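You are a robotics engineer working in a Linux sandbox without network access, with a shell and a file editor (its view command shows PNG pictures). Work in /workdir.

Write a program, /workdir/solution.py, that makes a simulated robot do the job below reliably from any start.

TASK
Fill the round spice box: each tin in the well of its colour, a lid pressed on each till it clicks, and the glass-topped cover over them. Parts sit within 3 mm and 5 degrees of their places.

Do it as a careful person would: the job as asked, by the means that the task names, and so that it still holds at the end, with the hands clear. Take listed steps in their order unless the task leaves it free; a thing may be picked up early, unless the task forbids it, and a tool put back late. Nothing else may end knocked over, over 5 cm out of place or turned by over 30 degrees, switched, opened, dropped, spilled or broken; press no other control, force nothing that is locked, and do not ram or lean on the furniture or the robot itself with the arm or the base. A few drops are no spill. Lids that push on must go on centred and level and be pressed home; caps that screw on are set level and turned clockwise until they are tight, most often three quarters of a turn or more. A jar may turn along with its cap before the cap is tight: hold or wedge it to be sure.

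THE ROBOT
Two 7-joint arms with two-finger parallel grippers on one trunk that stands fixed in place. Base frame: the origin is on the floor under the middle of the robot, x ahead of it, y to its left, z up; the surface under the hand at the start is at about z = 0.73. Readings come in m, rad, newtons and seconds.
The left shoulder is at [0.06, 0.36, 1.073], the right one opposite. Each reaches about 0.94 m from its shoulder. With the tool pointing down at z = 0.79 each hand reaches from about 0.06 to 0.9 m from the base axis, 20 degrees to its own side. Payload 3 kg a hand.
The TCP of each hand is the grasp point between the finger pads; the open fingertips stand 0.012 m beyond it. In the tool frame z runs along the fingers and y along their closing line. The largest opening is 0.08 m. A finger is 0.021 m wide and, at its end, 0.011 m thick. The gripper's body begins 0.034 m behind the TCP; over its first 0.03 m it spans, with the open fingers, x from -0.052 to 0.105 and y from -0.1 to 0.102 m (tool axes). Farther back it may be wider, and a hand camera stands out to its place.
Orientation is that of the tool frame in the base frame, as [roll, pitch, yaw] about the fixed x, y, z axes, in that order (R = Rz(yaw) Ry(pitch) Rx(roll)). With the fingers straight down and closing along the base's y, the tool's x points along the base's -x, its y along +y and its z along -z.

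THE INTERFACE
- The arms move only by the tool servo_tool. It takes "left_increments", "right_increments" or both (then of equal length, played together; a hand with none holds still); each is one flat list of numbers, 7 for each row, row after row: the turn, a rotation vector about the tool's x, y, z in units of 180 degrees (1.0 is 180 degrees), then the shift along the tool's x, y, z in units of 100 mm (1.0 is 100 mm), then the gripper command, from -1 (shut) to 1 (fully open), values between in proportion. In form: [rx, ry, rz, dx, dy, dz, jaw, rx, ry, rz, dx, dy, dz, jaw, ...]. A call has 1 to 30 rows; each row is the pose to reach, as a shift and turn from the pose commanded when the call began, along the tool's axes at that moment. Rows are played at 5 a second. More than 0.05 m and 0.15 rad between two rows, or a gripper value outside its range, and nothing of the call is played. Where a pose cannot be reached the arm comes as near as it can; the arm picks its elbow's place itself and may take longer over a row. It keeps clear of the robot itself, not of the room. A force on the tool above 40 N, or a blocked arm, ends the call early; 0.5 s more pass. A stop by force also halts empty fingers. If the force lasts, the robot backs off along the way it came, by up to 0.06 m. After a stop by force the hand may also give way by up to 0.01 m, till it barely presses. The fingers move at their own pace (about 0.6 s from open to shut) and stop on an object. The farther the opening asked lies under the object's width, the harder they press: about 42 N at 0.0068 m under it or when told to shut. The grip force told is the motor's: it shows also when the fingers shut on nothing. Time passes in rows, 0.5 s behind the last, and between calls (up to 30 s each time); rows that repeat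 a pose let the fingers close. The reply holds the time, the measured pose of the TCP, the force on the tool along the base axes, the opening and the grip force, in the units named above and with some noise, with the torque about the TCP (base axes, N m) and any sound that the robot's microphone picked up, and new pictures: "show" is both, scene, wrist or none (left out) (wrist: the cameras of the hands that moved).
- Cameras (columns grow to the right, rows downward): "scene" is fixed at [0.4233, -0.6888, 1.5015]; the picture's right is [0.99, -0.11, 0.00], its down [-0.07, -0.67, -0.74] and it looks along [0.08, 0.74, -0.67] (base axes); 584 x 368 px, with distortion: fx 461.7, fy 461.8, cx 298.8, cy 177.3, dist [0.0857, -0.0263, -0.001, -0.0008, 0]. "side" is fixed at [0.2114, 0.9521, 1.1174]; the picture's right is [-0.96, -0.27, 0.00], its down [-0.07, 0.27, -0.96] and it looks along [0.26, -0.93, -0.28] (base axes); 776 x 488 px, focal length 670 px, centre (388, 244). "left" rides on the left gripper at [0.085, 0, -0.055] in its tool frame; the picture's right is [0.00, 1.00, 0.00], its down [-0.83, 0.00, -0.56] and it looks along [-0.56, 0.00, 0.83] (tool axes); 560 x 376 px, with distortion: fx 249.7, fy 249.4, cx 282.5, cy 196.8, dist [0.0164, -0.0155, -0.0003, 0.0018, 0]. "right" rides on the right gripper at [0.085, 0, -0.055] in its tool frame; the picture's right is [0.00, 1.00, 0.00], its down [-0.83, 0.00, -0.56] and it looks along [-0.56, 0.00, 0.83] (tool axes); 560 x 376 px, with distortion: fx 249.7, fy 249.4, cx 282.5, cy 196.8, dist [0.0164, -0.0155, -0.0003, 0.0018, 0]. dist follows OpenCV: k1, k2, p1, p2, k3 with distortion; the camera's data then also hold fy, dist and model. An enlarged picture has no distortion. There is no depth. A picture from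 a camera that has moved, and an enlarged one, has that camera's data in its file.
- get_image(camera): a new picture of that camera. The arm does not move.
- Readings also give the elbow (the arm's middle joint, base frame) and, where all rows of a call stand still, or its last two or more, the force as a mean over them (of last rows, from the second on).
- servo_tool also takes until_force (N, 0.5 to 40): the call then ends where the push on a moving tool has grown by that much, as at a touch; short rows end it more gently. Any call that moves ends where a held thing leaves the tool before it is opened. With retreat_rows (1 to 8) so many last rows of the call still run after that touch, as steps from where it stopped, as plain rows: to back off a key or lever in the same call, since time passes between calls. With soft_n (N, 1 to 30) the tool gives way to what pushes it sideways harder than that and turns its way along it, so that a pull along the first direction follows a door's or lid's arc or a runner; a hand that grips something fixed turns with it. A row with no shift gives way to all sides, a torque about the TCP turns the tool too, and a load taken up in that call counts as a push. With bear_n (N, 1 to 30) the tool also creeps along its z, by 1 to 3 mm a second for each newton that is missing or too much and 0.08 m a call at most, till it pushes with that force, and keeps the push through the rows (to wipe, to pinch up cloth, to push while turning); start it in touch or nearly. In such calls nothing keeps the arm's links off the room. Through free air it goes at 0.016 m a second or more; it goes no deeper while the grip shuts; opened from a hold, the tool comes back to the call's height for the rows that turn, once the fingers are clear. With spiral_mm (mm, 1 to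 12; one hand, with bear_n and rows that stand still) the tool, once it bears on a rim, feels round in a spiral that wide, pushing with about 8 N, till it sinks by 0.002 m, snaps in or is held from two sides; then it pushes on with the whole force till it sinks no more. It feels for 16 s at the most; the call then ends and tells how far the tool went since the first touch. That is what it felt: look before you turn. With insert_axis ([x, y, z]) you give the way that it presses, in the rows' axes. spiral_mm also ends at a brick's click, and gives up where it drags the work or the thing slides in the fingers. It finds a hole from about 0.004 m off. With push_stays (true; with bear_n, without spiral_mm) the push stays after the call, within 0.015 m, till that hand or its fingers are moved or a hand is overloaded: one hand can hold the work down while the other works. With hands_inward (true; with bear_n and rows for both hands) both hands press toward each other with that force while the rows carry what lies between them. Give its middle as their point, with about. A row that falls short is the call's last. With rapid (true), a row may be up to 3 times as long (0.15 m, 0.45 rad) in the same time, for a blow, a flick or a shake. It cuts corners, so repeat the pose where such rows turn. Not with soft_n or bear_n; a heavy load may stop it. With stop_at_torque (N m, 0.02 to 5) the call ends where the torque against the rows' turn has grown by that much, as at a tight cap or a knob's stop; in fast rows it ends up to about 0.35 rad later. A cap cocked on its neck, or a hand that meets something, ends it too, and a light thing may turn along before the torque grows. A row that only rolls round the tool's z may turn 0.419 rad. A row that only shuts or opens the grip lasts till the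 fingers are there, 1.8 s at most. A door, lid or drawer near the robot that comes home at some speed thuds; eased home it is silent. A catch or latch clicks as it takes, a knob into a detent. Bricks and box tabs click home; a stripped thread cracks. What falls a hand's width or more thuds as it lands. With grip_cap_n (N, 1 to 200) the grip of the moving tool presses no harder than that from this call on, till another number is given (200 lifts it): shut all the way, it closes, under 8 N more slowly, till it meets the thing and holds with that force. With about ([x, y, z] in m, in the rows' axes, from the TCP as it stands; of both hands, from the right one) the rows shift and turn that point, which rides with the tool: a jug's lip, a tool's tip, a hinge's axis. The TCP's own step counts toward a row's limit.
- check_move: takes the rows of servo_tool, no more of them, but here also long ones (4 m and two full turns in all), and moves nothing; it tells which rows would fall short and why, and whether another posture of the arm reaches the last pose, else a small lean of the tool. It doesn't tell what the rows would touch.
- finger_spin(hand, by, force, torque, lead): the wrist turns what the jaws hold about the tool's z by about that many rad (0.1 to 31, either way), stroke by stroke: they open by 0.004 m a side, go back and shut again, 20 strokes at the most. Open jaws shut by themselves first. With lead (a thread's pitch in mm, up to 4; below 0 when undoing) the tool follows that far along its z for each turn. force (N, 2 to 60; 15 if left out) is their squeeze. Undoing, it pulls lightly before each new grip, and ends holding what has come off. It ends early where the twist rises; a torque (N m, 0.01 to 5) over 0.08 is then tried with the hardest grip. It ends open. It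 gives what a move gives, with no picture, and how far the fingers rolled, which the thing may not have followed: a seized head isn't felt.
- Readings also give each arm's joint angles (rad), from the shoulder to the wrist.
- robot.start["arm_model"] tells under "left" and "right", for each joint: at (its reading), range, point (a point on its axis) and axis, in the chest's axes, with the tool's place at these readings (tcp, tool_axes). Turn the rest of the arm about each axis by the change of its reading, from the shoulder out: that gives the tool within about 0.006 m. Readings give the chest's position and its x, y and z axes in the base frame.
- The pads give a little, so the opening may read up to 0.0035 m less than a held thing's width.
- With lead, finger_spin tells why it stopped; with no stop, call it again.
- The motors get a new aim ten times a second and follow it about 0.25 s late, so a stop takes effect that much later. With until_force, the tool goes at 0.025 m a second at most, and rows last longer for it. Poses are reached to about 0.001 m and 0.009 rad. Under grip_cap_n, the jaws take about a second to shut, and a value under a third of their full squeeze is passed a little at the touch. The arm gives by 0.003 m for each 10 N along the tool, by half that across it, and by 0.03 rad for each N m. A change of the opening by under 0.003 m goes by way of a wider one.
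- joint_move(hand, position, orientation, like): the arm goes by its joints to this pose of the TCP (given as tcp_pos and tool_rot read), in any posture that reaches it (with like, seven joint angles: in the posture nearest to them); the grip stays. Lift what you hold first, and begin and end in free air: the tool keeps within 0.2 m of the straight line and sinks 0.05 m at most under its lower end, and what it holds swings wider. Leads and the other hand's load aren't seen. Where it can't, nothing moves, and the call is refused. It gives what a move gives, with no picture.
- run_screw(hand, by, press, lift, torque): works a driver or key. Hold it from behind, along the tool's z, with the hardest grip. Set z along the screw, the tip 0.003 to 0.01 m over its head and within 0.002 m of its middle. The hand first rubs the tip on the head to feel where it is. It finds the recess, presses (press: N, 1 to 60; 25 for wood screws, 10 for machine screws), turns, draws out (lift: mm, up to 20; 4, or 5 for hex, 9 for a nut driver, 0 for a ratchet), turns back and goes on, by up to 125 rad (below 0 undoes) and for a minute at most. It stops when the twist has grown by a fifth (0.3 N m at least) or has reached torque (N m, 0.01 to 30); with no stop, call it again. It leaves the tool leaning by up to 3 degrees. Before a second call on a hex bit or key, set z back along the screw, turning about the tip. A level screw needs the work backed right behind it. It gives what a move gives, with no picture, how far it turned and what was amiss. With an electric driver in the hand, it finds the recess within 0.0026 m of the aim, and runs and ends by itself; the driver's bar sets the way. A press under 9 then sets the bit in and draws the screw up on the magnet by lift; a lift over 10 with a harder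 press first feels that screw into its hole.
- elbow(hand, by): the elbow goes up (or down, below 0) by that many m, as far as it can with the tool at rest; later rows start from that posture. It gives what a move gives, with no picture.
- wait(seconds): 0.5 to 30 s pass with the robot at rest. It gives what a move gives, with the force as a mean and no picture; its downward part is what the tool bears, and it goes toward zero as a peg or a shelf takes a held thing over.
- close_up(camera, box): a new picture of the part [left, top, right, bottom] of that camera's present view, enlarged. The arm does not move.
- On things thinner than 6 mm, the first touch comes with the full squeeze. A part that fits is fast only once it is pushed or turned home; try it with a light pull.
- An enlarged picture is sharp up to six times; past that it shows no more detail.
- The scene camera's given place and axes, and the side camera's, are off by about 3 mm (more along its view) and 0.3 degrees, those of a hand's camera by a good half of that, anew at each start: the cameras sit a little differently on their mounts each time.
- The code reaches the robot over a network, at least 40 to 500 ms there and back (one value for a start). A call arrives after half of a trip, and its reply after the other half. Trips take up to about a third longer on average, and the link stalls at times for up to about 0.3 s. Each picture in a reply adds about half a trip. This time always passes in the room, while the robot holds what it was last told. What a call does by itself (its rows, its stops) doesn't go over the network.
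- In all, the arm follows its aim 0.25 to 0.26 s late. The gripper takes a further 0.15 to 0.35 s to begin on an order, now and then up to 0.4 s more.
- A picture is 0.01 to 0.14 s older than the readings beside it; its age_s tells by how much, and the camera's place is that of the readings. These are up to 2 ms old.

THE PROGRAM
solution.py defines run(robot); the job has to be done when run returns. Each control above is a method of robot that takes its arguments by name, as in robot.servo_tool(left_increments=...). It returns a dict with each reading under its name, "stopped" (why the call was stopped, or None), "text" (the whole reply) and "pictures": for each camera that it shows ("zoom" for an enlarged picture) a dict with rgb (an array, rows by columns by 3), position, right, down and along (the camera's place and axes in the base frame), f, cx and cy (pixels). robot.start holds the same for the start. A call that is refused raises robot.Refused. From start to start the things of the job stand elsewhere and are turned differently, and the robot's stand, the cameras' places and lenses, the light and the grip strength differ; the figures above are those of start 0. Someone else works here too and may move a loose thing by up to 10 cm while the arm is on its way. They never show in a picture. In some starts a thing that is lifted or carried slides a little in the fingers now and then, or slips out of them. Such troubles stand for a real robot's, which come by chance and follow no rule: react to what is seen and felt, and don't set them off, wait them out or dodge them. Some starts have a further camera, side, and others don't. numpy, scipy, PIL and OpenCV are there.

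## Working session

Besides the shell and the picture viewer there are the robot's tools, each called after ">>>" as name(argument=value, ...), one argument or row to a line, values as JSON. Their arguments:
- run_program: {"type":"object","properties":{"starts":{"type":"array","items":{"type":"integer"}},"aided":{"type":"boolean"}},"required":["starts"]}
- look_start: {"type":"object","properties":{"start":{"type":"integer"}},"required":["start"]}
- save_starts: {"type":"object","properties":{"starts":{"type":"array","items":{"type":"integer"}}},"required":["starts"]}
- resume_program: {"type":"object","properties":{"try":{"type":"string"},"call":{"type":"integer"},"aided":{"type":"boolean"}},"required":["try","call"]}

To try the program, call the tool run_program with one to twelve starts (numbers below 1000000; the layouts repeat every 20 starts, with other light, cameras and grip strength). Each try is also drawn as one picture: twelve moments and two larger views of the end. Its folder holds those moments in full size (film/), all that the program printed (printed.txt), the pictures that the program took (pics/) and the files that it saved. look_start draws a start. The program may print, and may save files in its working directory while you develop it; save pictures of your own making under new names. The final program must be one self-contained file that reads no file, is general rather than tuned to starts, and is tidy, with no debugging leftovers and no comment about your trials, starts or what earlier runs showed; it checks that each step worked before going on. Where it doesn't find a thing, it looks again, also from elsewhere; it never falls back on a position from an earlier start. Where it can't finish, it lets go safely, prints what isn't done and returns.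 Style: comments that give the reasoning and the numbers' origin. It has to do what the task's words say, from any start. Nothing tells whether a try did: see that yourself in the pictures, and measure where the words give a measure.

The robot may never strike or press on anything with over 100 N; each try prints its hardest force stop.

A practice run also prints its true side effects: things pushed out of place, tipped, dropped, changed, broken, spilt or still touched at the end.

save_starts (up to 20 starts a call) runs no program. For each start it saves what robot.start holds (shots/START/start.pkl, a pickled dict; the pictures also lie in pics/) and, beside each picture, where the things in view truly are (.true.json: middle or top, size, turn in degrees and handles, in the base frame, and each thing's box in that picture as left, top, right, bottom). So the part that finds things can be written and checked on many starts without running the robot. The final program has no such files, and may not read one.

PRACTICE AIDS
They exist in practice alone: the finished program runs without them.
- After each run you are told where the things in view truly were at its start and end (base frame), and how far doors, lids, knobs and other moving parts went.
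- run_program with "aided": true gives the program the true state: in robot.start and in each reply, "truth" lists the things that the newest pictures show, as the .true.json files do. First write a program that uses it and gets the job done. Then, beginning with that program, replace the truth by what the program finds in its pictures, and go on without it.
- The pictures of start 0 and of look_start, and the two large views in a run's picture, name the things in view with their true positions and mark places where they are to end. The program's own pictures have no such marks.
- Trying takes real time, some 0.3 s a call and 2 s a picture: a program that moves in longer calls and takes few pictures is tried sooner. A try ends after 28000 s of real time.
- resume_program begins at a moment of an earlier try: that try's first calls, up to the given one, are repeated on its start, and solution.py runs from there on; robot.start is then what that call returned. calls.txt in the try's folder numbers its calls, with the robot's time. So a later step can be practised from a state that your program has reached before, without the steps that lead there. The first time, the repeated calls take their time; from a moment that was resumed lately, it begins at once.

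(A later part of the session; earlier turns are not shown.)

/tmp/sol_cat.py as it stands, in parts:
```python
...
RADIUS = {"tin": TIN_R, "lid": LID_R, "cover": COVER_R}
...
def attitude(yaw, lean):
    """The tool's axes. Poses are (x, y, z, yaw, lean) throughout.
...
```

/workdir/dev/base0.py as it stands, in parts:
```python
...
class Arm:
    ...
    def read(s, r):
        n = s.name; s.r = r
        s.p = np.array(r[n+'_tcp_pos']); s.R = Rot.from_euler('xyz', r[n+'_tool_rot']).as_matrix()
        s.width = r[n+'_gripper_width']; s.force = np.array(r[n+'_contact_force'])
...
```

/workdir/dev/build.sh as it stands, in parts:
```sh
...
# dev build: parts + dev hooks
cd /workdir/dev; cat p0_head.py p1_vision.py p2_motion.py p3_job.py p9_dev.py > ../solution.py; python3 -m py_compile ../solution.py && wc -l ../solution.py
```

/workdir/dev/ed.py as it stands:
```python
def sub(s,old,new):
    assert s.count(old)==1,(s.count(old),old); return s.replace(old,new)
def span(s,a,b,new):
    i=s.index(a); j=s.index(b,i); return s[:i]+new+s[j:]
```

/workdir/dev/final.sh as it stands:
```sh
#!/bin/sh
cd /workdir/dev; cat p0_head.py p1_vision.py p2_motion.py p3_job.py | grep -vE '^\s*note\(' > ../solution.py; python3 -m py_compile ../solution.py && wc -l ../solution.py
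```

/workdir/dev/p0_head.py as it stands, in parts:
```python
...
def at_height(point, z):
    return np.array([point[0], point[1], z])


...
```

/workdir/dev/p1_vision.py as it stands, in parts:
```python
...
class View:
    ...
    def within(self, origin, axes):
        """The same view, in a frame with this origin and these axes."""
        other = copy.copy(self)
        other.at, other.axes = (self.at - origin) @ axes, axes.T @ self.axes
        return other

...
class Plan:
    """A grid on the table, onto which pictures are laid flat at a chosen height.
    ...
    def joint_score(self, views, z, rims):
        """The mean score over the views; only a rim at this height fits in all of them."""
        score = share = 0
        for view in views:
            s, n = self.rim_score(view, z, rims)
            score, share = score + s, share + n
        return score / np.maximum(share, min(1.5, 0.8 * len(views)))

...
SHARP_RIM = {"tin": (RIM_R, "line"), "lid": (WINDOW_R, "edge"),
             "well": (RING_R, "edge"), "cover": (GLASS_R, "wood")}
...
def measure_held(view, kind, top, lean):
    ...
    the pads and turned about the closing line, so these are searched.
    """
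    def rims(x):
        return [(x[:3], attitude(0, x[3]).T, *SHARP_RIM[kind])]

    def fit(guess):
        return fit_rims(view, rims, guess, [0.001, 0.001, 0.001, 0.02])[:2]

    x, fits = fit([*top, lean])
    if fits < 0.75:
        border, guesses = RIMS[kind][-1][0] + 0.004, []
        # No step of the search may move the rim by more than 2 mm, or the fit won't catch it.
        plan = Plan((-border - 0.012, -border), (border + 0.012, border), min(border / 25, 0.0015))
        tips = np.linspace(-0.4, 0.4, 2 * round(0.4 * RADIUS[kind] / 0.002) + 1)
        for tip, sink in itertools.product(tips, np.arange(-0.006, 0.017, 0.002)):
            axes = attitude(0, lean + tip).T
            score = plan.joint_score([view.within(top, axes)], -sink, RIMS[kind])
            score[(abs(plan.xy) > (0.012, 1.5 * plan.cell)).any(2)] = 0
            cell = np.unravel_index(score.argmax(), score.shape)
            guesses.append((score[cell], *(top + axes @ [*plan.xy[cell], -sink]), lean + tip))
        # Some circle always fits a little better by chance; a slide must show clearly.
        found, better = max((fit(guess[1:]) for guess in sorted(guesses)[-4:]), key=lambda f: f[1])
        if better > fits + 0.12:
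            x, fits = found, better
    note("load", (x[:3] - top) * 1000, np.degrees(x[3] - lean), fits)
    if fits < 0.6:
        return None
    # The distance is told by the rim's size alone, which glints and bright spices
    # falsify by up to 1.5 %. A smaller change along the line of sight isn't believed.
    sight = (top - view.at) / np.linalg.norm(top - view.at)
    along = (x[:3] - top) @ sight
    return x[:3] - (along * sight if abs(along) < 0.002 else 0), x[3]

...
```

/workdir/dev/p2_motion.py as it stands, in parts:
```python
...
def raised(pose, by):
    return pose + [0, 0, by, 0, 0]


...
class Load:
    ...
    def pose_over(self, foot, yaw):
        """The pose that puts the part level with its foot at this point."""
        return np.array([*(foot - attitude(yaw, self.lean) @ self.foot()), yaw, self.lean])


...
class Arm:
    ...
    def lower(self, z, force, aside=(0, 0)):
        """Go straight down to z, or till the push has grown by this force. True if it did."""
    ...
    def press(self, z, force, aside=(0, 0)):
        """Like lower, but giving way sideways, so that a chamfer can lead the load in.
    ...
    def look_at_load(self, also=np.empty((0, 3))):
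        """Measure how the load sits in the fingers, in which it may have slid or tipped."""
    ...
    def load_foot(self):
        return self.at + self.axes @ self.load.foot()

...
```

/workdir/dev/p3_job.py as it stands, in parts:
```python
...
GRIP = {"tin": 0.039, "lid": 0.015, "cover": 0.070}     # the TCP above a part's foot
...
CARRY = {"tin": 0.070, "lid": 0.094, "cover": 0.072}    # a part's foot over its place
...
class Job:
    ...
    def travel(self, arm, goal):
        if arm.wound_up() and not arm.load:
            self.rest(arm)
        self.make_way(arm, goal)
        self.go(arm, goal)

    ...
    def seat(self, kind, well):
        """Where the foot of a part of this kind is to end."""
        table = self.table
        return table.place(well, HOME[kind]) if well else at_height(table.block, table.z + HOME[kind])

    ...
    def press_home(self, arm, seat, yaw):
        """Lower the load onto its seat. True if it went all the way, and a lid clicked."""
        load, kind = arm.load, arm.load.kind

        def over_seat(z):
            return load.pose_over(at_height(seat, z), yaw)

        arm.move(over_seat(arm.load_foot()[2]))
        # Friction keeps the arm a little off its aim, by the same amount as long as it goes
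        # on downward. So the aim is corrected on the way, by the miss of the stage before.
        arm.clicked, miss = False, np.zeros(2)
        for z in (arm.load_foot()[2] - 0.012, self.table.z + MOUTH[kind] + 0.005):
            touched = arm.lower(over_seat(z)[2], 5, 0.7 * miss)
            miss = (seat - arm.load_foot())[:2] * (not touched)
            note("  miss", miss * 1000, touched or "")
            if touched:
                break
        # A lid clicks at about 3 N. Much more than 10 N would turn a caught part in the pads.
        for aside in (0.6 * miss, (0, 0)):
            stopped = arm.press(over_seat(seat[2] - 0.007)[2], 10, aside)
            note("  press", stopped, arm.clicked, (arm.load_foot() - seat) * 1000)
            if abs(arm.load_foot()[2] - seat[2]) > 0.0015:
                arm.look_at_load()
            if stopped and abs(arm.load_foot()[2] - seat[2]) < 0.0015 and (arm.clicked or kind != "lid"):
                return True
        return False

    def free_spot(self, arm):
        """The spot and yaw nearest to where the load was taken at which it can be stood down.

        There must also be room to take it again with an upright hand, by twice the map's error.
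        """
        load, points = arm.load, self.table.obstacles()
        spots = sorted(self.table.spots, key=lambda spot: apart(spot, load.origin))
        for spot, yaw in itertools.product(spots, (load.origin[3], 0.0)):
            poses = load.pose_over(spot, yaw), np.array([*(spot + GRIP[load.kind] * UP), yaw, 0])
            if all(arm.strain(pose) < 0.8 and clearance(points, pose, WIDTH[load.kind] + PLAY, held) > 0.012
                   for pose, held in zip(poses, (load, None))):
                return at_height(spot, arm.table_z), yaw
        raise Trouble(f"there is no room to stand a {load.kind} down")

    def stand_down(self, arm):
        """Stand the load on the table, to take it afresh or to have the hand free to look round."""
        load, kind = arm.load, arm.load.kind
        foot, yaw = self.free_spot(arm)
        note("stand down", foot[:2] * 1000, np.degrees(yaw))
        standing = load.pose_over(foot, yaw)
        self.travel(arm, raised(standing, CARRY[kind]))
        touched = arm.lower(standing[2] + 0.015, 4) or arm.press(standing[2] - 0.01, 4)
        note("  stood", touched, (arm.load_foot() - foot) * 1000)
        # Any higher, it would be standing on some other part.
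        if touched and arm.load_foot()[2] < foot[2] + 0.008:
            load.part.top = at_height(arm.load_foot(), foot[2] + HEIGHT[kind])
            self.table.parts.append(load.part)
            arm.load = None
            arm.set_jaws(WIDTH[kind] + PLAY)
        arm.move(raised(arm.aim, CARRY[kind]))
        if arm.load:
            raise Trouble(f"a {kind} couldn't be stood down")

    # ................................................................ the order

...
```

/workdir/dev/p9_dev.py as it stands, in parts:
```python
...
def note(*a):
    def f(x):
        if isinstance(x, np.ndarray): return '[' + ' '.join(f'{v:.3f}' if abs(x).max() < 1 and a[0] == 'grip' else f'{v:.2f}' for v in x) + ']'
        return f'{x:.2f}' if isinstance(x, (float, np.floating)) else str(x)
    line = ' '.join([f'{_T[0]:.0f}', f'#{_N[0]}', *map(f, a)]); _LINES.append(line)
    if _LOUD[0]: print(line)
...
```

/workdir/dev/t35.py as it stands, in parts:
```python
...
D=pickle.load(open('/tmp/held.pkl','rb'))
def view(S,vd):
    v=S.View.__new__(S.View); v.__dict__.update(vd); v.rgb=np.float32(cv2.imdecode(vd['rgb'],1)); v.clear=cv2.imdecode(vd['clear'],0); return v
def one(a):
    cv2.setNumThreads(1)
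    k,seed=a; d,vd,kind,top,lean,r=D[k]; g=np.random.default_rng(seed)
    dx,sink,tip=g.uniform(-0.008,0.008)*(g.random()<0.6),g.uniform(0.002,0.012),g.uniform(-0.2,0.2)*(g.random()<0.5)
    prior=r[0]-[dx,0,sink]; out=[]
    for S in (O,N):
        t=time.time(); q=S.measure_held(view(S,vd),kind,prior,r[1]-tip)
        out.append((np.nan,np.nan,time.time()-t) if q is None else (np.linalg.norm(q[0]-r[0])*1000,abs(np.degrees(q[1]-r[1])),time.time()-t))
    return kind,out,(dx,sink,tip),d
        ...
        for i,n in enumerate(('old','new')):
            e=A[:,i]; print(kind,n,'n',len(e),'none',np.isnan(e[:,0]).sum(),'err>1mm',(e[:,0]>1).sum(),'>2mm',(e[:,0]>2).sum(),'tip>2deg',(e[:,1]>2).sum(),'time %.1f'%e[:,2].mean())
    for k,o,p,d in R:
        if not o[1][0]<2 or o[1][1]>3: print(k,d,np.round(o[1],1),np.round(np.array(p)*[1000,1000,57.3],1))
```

View /workdir/dev/m0.png

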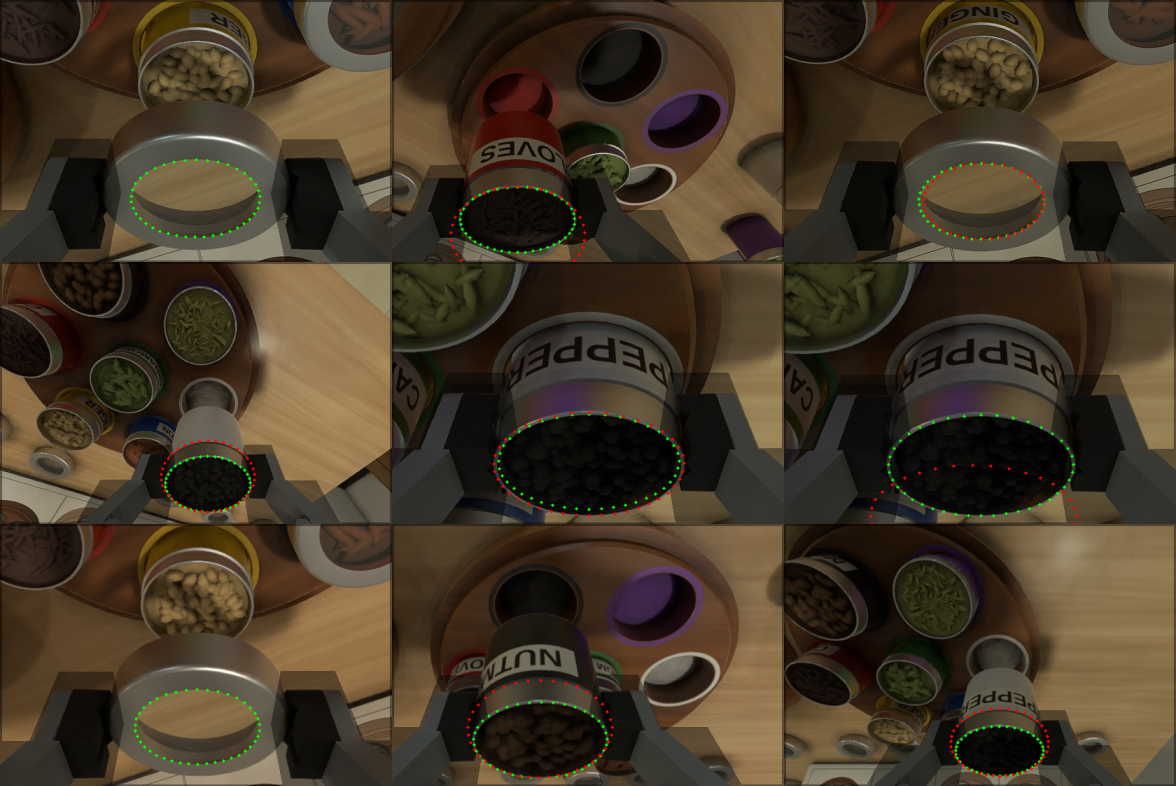

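```bash
cd /workdir/dev && python3 - <<'EOF'
from ed import *
s=open('p1_vision.py').read()
s=span(s,"    x, fits = fit([*top, lean])\n","    note(\"load\"","""    def doubt(x):
        # A slide is mostly downward. The label's edge in front and the rim behind can
        # pass for a tin that has gone 1 cm aside and tipped, so that counts for less.
        return 15 * abs(x[0] - top[0]) + 0.6 * abs(x[3] - lean)

    x, fits = fit([*top, lean])
    if fits < 0.75:
        border, guesses = SHARP_RIM[kind][0] + 0.004, []
        # No step of the search may move the rim by more than 2 mm, or the fit won't catch it.
        plan = Plan((-border - 0.012, -border), (border + 0.012, border), min(border / 25, 0.0015))
        tips = np.linspace(-0.4, 0.4, 2 * round(0.4 * RADIUS[kind] / 0.002) + 1)
        for tip, sink in itertools.product(tips, np.arange(-0.006, 0.017, 0.002)):
            axes = attitude(0, lean + tip).T
            score = plan.joint_score([view.within(top, axes)], -sink, [SHARP_RIM[kind]])
            score[(abs(plan.xy) > (0.012, 1.5 * plan.cell)).any(2)] = 0
            cell = np.unravel_index(score.argmax(), score.shape)
            guess = (*(top + axes @ [*plan.xy[cell], -sink]), lean + tip)
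            guesses.append((score[cell] - doubt(guess), guess))
        found, better = max((fit(guess) for _, guess in sorted(guesses)[-8:]),
                            key=lambda f: f[1] - doubt(f[0]))
        # Some circle always fits a little better by chance; a slide must show clearly.
        if better > fits + 0.12:
            x, fits = found, better
""")
open('p1_vision.py','w').write(s)
t=open('t35.py').read()
t=sub(t,"    prior=r[0]","    if MILD: dx,sink,tip=g.normal(0,0.0012),g.uniform(0.002,0.008),g.normal(0,0.02)\n    prior=r[0]")
t=sub(t,"def view(","MILD='mild' in sys.argv\ndef view(")
t=sub(t,"if not o[1][0]<2 or","if not o[1][0]<3 or")
t=sub(t,"'>2mm',(e[:,0]>2).sum()","'>3mm',(e[:,0]>3).sum()")
open('t35.py','w').write(t)
EOF
sed -n '/^def measure_held/,/^def well_places/p' p1_vision.py | tail -14; python3 t35.py tin,lid mild; python3 t35.py cover,tin,lid
```

```text
        # Some circle always fits a little better by chance; a slide must show clearly.
        if better > fits + 0.12:
            x, fits = found, better
    note("load", (x[:3] - top) * 1000, np.degrees(x[3] - lean), fits)
    if fits < 0.6:
        return None
    # The distance is told by the rim's size alone, which glints and bright spices
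    # falsify by up to 1.5 %. A smaller change along the line of sight isn't believed.
    sight = (top - view.at) / np.linalg.norm(top - view.at)
    along = (x[:3] - top) @ sight
    return x[:3] - (along * sight if abs(along) < 0.002 else 0), x[3]


def well_places(pose):
tin old n 109 none 0 err>1mm 47 >3mm 9 tip>2deg 4 time 0.4
tin new n 109 none 0 err>1mm 43 >3mm 3 tip>2deg 1 time 0.5
lid old n 76 none 1 err>1mm 35 >3mm 1 tip>2deg 0 time 0.7
lid new n 76 none 0 err>1mm 38 >3mm 1 tip>2deg 0 time 0.5
lid 019_start100 [3.1 0.  0.5] [-1.1  4.3  1.9]
tin 019_start102 [2.3 3.4 0. ] [-0.8  2.3  1.6]
tin 019_start102 [8.2 1.7 0. ] [-0.   7.6  0.6]
tin 019_start102 [3.3 1.3 0.5] [-0.9  5.2 -3.5]
tin 019_start102 [3.3 1.4 0.5] [ 1.   3.2 -1.2]
cover old n 30 none 22 err>1mm 5 >3mm 0 tip>2deg 0 time 0.4
cover new n 30 none 0 err>1mm 16 >3mm 0 tip>2deg 0 time 4.6
tin old n 109 none 0 err>1mm 38 >3mm 6 tip>2deg 4 time 0.4
tin new n 109 none 0 err>1mm 42 >3mm 8 tip>2deg 2 time 0.5
lid old n 76 none 2 err>1mm 27 >3mm 1 tip>2deg 0 time 0.6
lid new n 76 none 0 err>1mm 29 >3mm 3 tip>2deg 2 time 0.5
tin 018_start92 [13.3 11.5  0. ] [-7.9 11.1 11.3]
tin 019_start101 [10.3  5.2  0.4] [-7.5  7.3  2.9]
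tin 019_start102 [7.  1.9 0.4] [ 7.1  5.5 -2.8]
tin 019_start102 [3.1 1.  0.4] [-2.6  6.7  5.2]
tin 019_start102 [5.  1.4 0.5] [-1.6  7.7 -0. ]
tin 019_start102 [11.4  1.6  0. ] [ 0.  11.2 -0. ]
lid 019_start106 [3.  0.  0.5] [0.  5.8 3.1]
lid 019_start109 [6.7 4.2 0.5] [ 6.5  5.8 -6.2]
tin 019_start110 [3.4 0.1 0.4] [5.2 2.8 3.8]
lid 019_start115 [6.5 4.7 0.5] [ 5.2  3.3 -9.3]
tin 022_start129 [3.1 0.2 0.6] [ 7.8 10.8  0. ]
```

```bash
cd /workdir/dev && python3 - <<'EOF'
from ed import *
s=open('p3_job.py').read()
s=span(s,"    def stand_down(self, arm):","            load.part.top = at_height(arm.load_foot()",'''    def stand_down(self, arm, slack=0.01):
        """Stand the load on the table, to take it afresh or to have the hand free to look round.

        Its foot may seem higher than the table by slack; a lid under it would make that 0.012.
        """
        load, kind = arm.load, arm.load.kind
        foot, yaw = self.free_spot(arm)
        note("stand down", foot[:2] * 1000, np.degrees(yaw))
        standing = load.pose_over(foot, yaw)
        self.travel(arm, raised(standing, CARRY[kind]))
        touched = arm.lower(standing[2] + 0.015, 4) or arm.press(standing[2] - 0.01, 4)
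        note("  stood", touched, (arm.load_foot() - foot) * 1000)
        if touched and arm.load_foot()[2] > foot[2] + slack:
            arm.look_at_load()
        if touched and arm.load_foot()[2] < foot[2] + slack:
''')
s=sub(s,"""            if arm.load:
                self.stand_down(arm)
        while not""","""            if arm.load:
                # The spot has just been seen to be free, so a high foot can only mean a slide.
                self.stand_down(arm, slack=0.02)
        while not""")
open('p3_job.py','w').write(s)
EOF
sed -n '/def stand_down/,/the order/p' p3_job.py
cat > p8_slides.py <<'EOF'


# ---- practice only: imitate slides by gripping higher than the program believes
_pick, _held, _count, _blind = Job.pick, measure_held, {}, [False]
_PLAN = {("tin", 2): (0.005, False), ("tin", 4): (0.007, True), ("lid", 3): (0.003, False),
         ("cover", 1): (0.011, True), ("cover", 2): (0.007, False)}
def _slid_pick(self, part, steepest):
    k = part.kind; _count[k] = _count.get(k, 0) + 1
    by, _blind[0] = _PLAN.get((k, _count[k]), (0, False))
    GRIP[k] += by
    try: arm = _pick(self, part, steepest)
    finally: GRIP[k] -= by
    arm.load.top = arm.load.top - by * arm.load.axes()[:, 2] * -1
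    if by: note("IMITATED", k, by * 1000, "blind" if _blind[0] else "", arm.load.top * 1000)
    return arm
Job.pick = _slid_pick
def measure_held(*a): return None if _blind[0] else _held(*a)
EOF
cat p0_head.py p1_vision.py p2_motion.py p3_job.py p8_slides.py p9_dev.py > ../solution.py; python3 -c "
import sys; sys.path.insert(0,'/workdir'); import solution as S; print(S.attitude(0,0).T[:,2])"
```

```text
    def stand_down(self, arm, slack=0.01):
        """Stand the load on the table, to take it afresh or to have the hand free to look round.

        Its foot may seem higher than the table by slack; a lid under it would make that 0.012.
        """
        load, kind = arm.load, arm.load.kind
        foot, yaw = self.free_spot(arm)
        note("stand down", foot[:2] * 1000, np.degrees(yaw))
        standing = load.pose_over(foot, yaw)
        self.travel(arm, raised(standing, CARRY[kind]))
        touched = arm.lower(standing[2] + 0.015, 4) or arm.press(standing[2] - 0.01, 4)
        note("  stood", touched, (arm.load_foot() - foot) * 1000)
        if touched and arm.load_foot()[2] > foot[2] + slack:
            arm.look_at_load()
        if touched and arm.load_foot()[2] < foot[2] + slack:
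            load.part.top = at_height(arm.load_foot(), foot[2] + HEIGHT[kind])
            self.table.parts.append(load.part)
            arm.load = None
            arm.set_jaws(WIDTH[kind] + PLAY)
        arm.move(raised(arm.aim, CARRY[kind]))
        if arm.load:
            raise Trouble(f"a {kind} couldn't be stood down")

    # ................................................................ the order
[ 0.  0. -1.]
```

>>> run_program(
  starts=[141,142],
  aided=false,
)

```text
start 141: the program ran to its end; ended at 677 s after 418 calls; force stops 0; side effects: none; picture: runs/024_start141/film.png
truly, at the start (base frame, m): round spice block middle [0.465, -0.014, 0.745], turned -94.0 degrees; green cardamom tin middle [0.456, 0.15, 0.752], turned -125.0 degrees; red cloves tin middle [0.61, 0.242, 0.752], turned 26.0 degrees; yellow ginger tin middle [0.364, 0.264, 0.752], turned -171.0 degrees; blue cinnamon tin middle [0.532, 0.153, 0.752], turned -75.0 degrees; white pepper tin middle [0.358, 0.186, 0.752], turned -53.0 degrees; purple fennel tin middle [0.453, 0.241, 0.752], turned -66.0 degrees; black nutmeg tin middle [0.532, 0.261, 0.752], turned 52.0 degrees; glass-topped cover middle [0.433, -0.287, 0.768], turned -113.0 degrees; window lid middle [0.616, 0.145, 0.736], turned -98.0 degrees; window lid middle [0.645, 0.07, 0.736], turned 168.0 degrees; window lid middle [0.652, -0.011, 0.736], turned 77.0 degrees; window lid middle [0.636, -0.101, 0.736], turned 79.0 degrees; window lid middle [0.626, -0.181, 0.736], turned 95.0 degrees; window lid middle [0.621, -0.257, 0.736], turned 99.0 degrees; window lid middle [0.642, -0.337, 0.736], turned 40.0 degrees
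truly, at the end (base frame, m): round spice block middle [0.466, -0.015, 0.745], turned -94.0 degrees; green cardamom tin middle [0.466, -0.015, 0.764], turned -125.0 degrees; red cloves tin middle [0.461, -0.082, 0.764], turned 57.0 degrees; yellow ginger tin middle [0.523, -0.053, 0.764], turned -175.0 degrees; blue cinnamon tin middle [0.527, 0.015, 0.764], turned -75.0 degrees; white pepper tin middle [0.47, 0.054, 0.764], turned -53.0 degrees; purple fennel tin middle [0.41, 0.024, 0.764], turned -105.0 degrees; black nutmeg tin middle [0.405, -0.044, 0.764], turned 52.0 degrees; glass-topped cover middle [0.466, -0.014, 0.79], turned -114.0 degrees; window lid middle [0.466, -0.015, 0.784], turned -73.0 degrees; window lid middle [0.47, 0.054, 0.784], turned -162.0 degrees; window lid middle [0.41, 0.024, 0.784], turned 93.0 degrees; window lid middle [0.527, 0.015, 0.784], turned 99.0 degrees; window lid middle [0.405, -0.044, 0.784], turned 101.0 degrees; window lid middle [0.523, -0.053, 0.784], turned -174.0 degrees; window lid middle [0.461, -0.082, 0.784], turned 10.0 degrees
Looking again: a tin doesn't go home
Looking again: the cover slipped out of the right hand
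troubles 2 calls 419 pictures 110 real 794s cpu 55s

start 142: the program ran to its end; ended at 852 s after 506 calls; force stops 0; side effects: none; picture: runs/024_start142/film.png
truly, at the start (base frame, m): round spice block middle [0.451, 0.079, 0.745], turned -93.0 degrees; green cardamom tin middle [0.458, 0.245, 0.752], turned -120.0 degrees; red cloves tin middle [0.73, 0.364, 0.752], turned 63.0 degrees; yellow ginger tin middle [0.361, 0.35, 0.752], turned -131.0 degrees; blue cinnamon tin middle [0.544, 0.24, 0.752], turned -74.0 degrees; white pepper tin middle [0.377, 0.256, 0.752], turned -88.0 degrees; purple fennel tin middle [0.459, 0.331, 0.752], turned 169.0 degrees; black nutmeg tin middle [0.572, 0.313, 0.752], turned 102.0 degrees; glass-topped cover middle [0.469, -0.157, 0.768], turned -89.0 degrees; window lid middle [0.626, 0.239, 0.736], turned 75.0 degrees; window lid middle [0.618, 0.16, 0.736], turned 104.0 degrees; window lid middle [0.621, 0.078, 0.736], turned 89.0 degrees; window lid middle [0.63, 0.007, 0.736], turned 90.0 degrees; window lid middle [0.626, -0.082, 0.736], turned 92.0 degrees; window lid middle [0.628, -0.204, 0.736], turned 97.0 degrees; window lid middle [0.733, -0.229, 0.736], turned 136.0 degrees
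truly, at the end (base frame, m): round spice block middle [0.451, 0.079, 0.745], turned -94.0 degrees; green cardamom tin middle [0.45, 0.079, 0.764], turned -120.0 degrees; red cloves tin middle [0.447, 0.011, 0.764], turned 160.0 degrees; yellow ginger tin middle [0.507, 0.042, 0.764], turned -161.0 degrees; blue cinnamon tin middle [0.511, 0.11, 0.764], turned -75.0 degrees; white pepper tin middle [0.455, 0.147, 0.764], turned -118.0 degrees; purple fennel tin middle [0.394, 0.117, 0.764], turned 131.0 degrees; black nutmeg tin middle [0.39, 0.049, 0.764], turned 102.0 degrees; glass-topped cover middle [0.45, 0.08, 0.79], turned -88.0 degrees; window lid middle [0.45, 0.079, 0.784], turned 100.0 degrees; window lid middle [0.455, 0.147, 0.784], turned 139.0 degrees; window lid middle [0.394, 0.117, 0.784], turned 140.0 degrees; window lid middle [0.511, 0.11, 0.784], turned 49.0 degrees; window lid middle [0.39, 0.049, 0.784], turned 111.0 degrees; window lid middle [0.507, 0.042, 0.784], turned 74.0 degrees; window lid middle [0.447, 0.011, 0.784], turned 97.0 degrees
Looking again: a tin doesn't go home
Looking again: a tin is no longer where it was seen
Looking again: a lid has tipped in the fingers
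Looking again: the cover slipped out of the right hand
troubles 4 calls 507 pictures 137 real 1007s cpu 77s
```

```bash
cd /workdir/dev && sh final.sh; cd ..; for s in 141 142; do echo == $s; awk '/IMITATED/{n=5} /TROUBLE|stood|stand down/{print; next} n>0 && !/miss|block/{print; n--}' runs/024_start$s/notes.txt | cut -c1-110; done; grep -B14 "lid has tipped" runs/024_start142/notes.txt | cut -c1-100
```

```text
1387 ../solution.py
== 141
124 #70 IMITATED tin 5.00  [1.05 0.00 -6.25]
126 #72 load [0.33 -0.96 4.77] 0.07 1.00
136 #76   press True False [-0.01 -0.46 0.22]
138 #79 left at [0.65 0.42]
138 #80 grip tin yellow [0.364 0.266] left [-35.00 -2.86] 9.34 0.69
175 #102 IMITATED tin 7.00 blind [-0.05 0.00 -6.35]
187 #108   press True False [-0.19 -0.34 7.00]
189 #110   press True False [-0.07 -0.30 7.00]
201 #118   press True False [-0.33 -0.30 6.90]
202 #120   press True False [-0.33 -0.40 6.90]
256 #162 TROUBLE a tin doesn't go home
257 #163 stand down [611.17 243.60] 0.00
266 #166   stood True [-0.14 -0.21 6.80]
474 #293 IMITATED lid 3.00  [-0.22 0.00 3.75]
477 #295 load [1.35 -0.70 1.95] 0.44 0.96
477 #295 tin at [0.50 0.11]
485 #299   press True True [-0.60 -1.41 0.62]
487 #302 left at [0.01 0.11]
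606 #376 TROUBLE the cover slipped out of the right hand
654 #407 IMITATED cover 7.00  [-0.33 0.00 24.36]
657 #409 load [1.35 -0.37 5.98] -0.01 1.00
669 #413   press True False [-0.46 -0.11 1.22]
672 #416 left at [1.23 0.05]
== 142
128 #71 IMITATED tin 5.00  [-0.25 0.00 -4.91]
130 #73 load [0.05 0.12 4.12] 0.06 0.98
140 #77   press True False [-1.78 0.17 1.65]
140 #78 load [-2.52 -0.08 1.32] 0.00 0.98
143 #81 left at [0.20 0.62]
181 #104 IMITATED tin 7.00 blind [0.74 0.00 -4.91]
194 #110   press True False [-0.39 -0.16 7.00]
196 #112   press True False [-0.29 -0.26 7.00]
207 #120   press True False [0.54 -0.56 6.70]
209 #122   press True False [0.64 -0.56 6.70]
261 #164 TROUBLE a tin doesn't go home
262 #165 stand down [702.75 355.50] -25.00
272 #168   stood True [0.97 0.17 6.70]
314 #194 TROUBLE a tin is no longer where it was seen
366 #224 stand down [732.92 326.19] -80.00
374 #227   stood True [0.57 -0.03 -0.30]
561 #336 IMITATED lid 3.00  [1.56 0.00 2.42]
564 #338 load [-0.30 0.03 2.56] 0.15 0.96
564 #338 tin at [-0.48 0.79]
571 #342   press True False [0.85 -0.56 4.89]
571 #343 load [-2.57 -0.01 0.98] 11.65 1.00
576 #348 TROUBLE a lid has tipped in the fingers
577 #349 stand down [645.42 162.24] 0.00
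588 #352   stood True [0.45 -0.15 0.42]
780 #465 TROUBLE the cover slipped out of the right hand
828 #495 IMITATED cover 7.00  [-0.27 0.00 23.65]
831 #497 load [0.58 -0.11 5.92] -0.34 1.00
844 #501   press True False [-0.18 -0.75 1.18]
846 #504 left at [0.64 0.45]
543 #328 left at [-0.40 -0.09]
548 #330 grip lid None [0.621 0.078] right [-30.00 -2.86] 10.03 0
552 #332 seen [-0.58 0.25]
559 #335 gripped [1.42 0.13 5.42] 49.40
561 #336 IMITATED lid 3.00  [1.56 0.00 2.42]
564 #338 load [-0.30 0.03 2.56] 0.15 0.96
564 #338 tin at [-0.48 0.79]
566 #340   miss [-1.45 0.29] 
568 #341   miss [-0.35 -1.11] 
571 #342   press True False [0.85 -0.56 4.89]
571 #343 load [-2.57 -0.01 0.98] 11.65 1.00
573 #344   press True False [1.05 -0.33 4.05]
573 #345 load [0.02 -0.01 -0.01] 0.08 1.00
576 #348 load [-0.02 0.00 0.05] 0.02 0.96
576 #348 TROUBLE a lid has tipped in the fingers
```

```bash
cd /workdir/dev && python3 - <<'EOF'
from ed import *
s=open('p3_job.py').read()
print(s[s.index("        # A lid clicks at about 3 N"):s.index("    def free_spot")])
s=sub(s,"""            if abs(arm.load_foot()[2] - seat[2]) > 0.0015:
                arm.look_at_load()
            if stopped and abs(arm.load_foot()[2] - seat[2]) < 0.0015 and (arm.clicked or kind != "lid"):
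""","""            if abs(arm.load_foot()[2] - seat[2]) > 0.0015:
                arm.look_at_load()
            # The camera tells a slide to about 1.5 mm; a part that is caught stands 4 mm high or more.
            if stopped and abs(arm.load_foot()[2] - seat[2]) < 0.0025 and (arm.clicked or kind != "lid"):
""")
open('p3_job.py','w').write(s)
EOF
sh final.sh; cd ..; awk 'length>110 {print FILENAME": "FNR": "length}' solution.py; grep -n "note(\|IMITATED\|pickle" solution.py; cp solution.py dev/final_v2.py; md5sum solution.py; diff dev/final_v1.py solution.py | grep -c '^[<>]'
```

```text
        # A lid clicks at about 3 N. Much more than 10 N would turn a caught part in the pads.
        for aside in (0.6 * miss, (0, 0)):
            stopped = arm.press(over_seat(seat[2] - 0.007)[2], 10, aside)
            note("  press", stopped, arm.clicked, (arm.load_foot() - seat) * 1000)
            if abs(arm.load_foot()[2] - seat[2]) > 0.0015:
                arm.look_at_load()
            if stopped and abs(arm.load_foot()[2] - seat[2]) < 0.0015 and (arm.clicked or kind != "lid"):
                return True
        return False


1388 ../solution.py
b780e8b2d6b1522f8e6b4c291774063f  solution.py
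39
```

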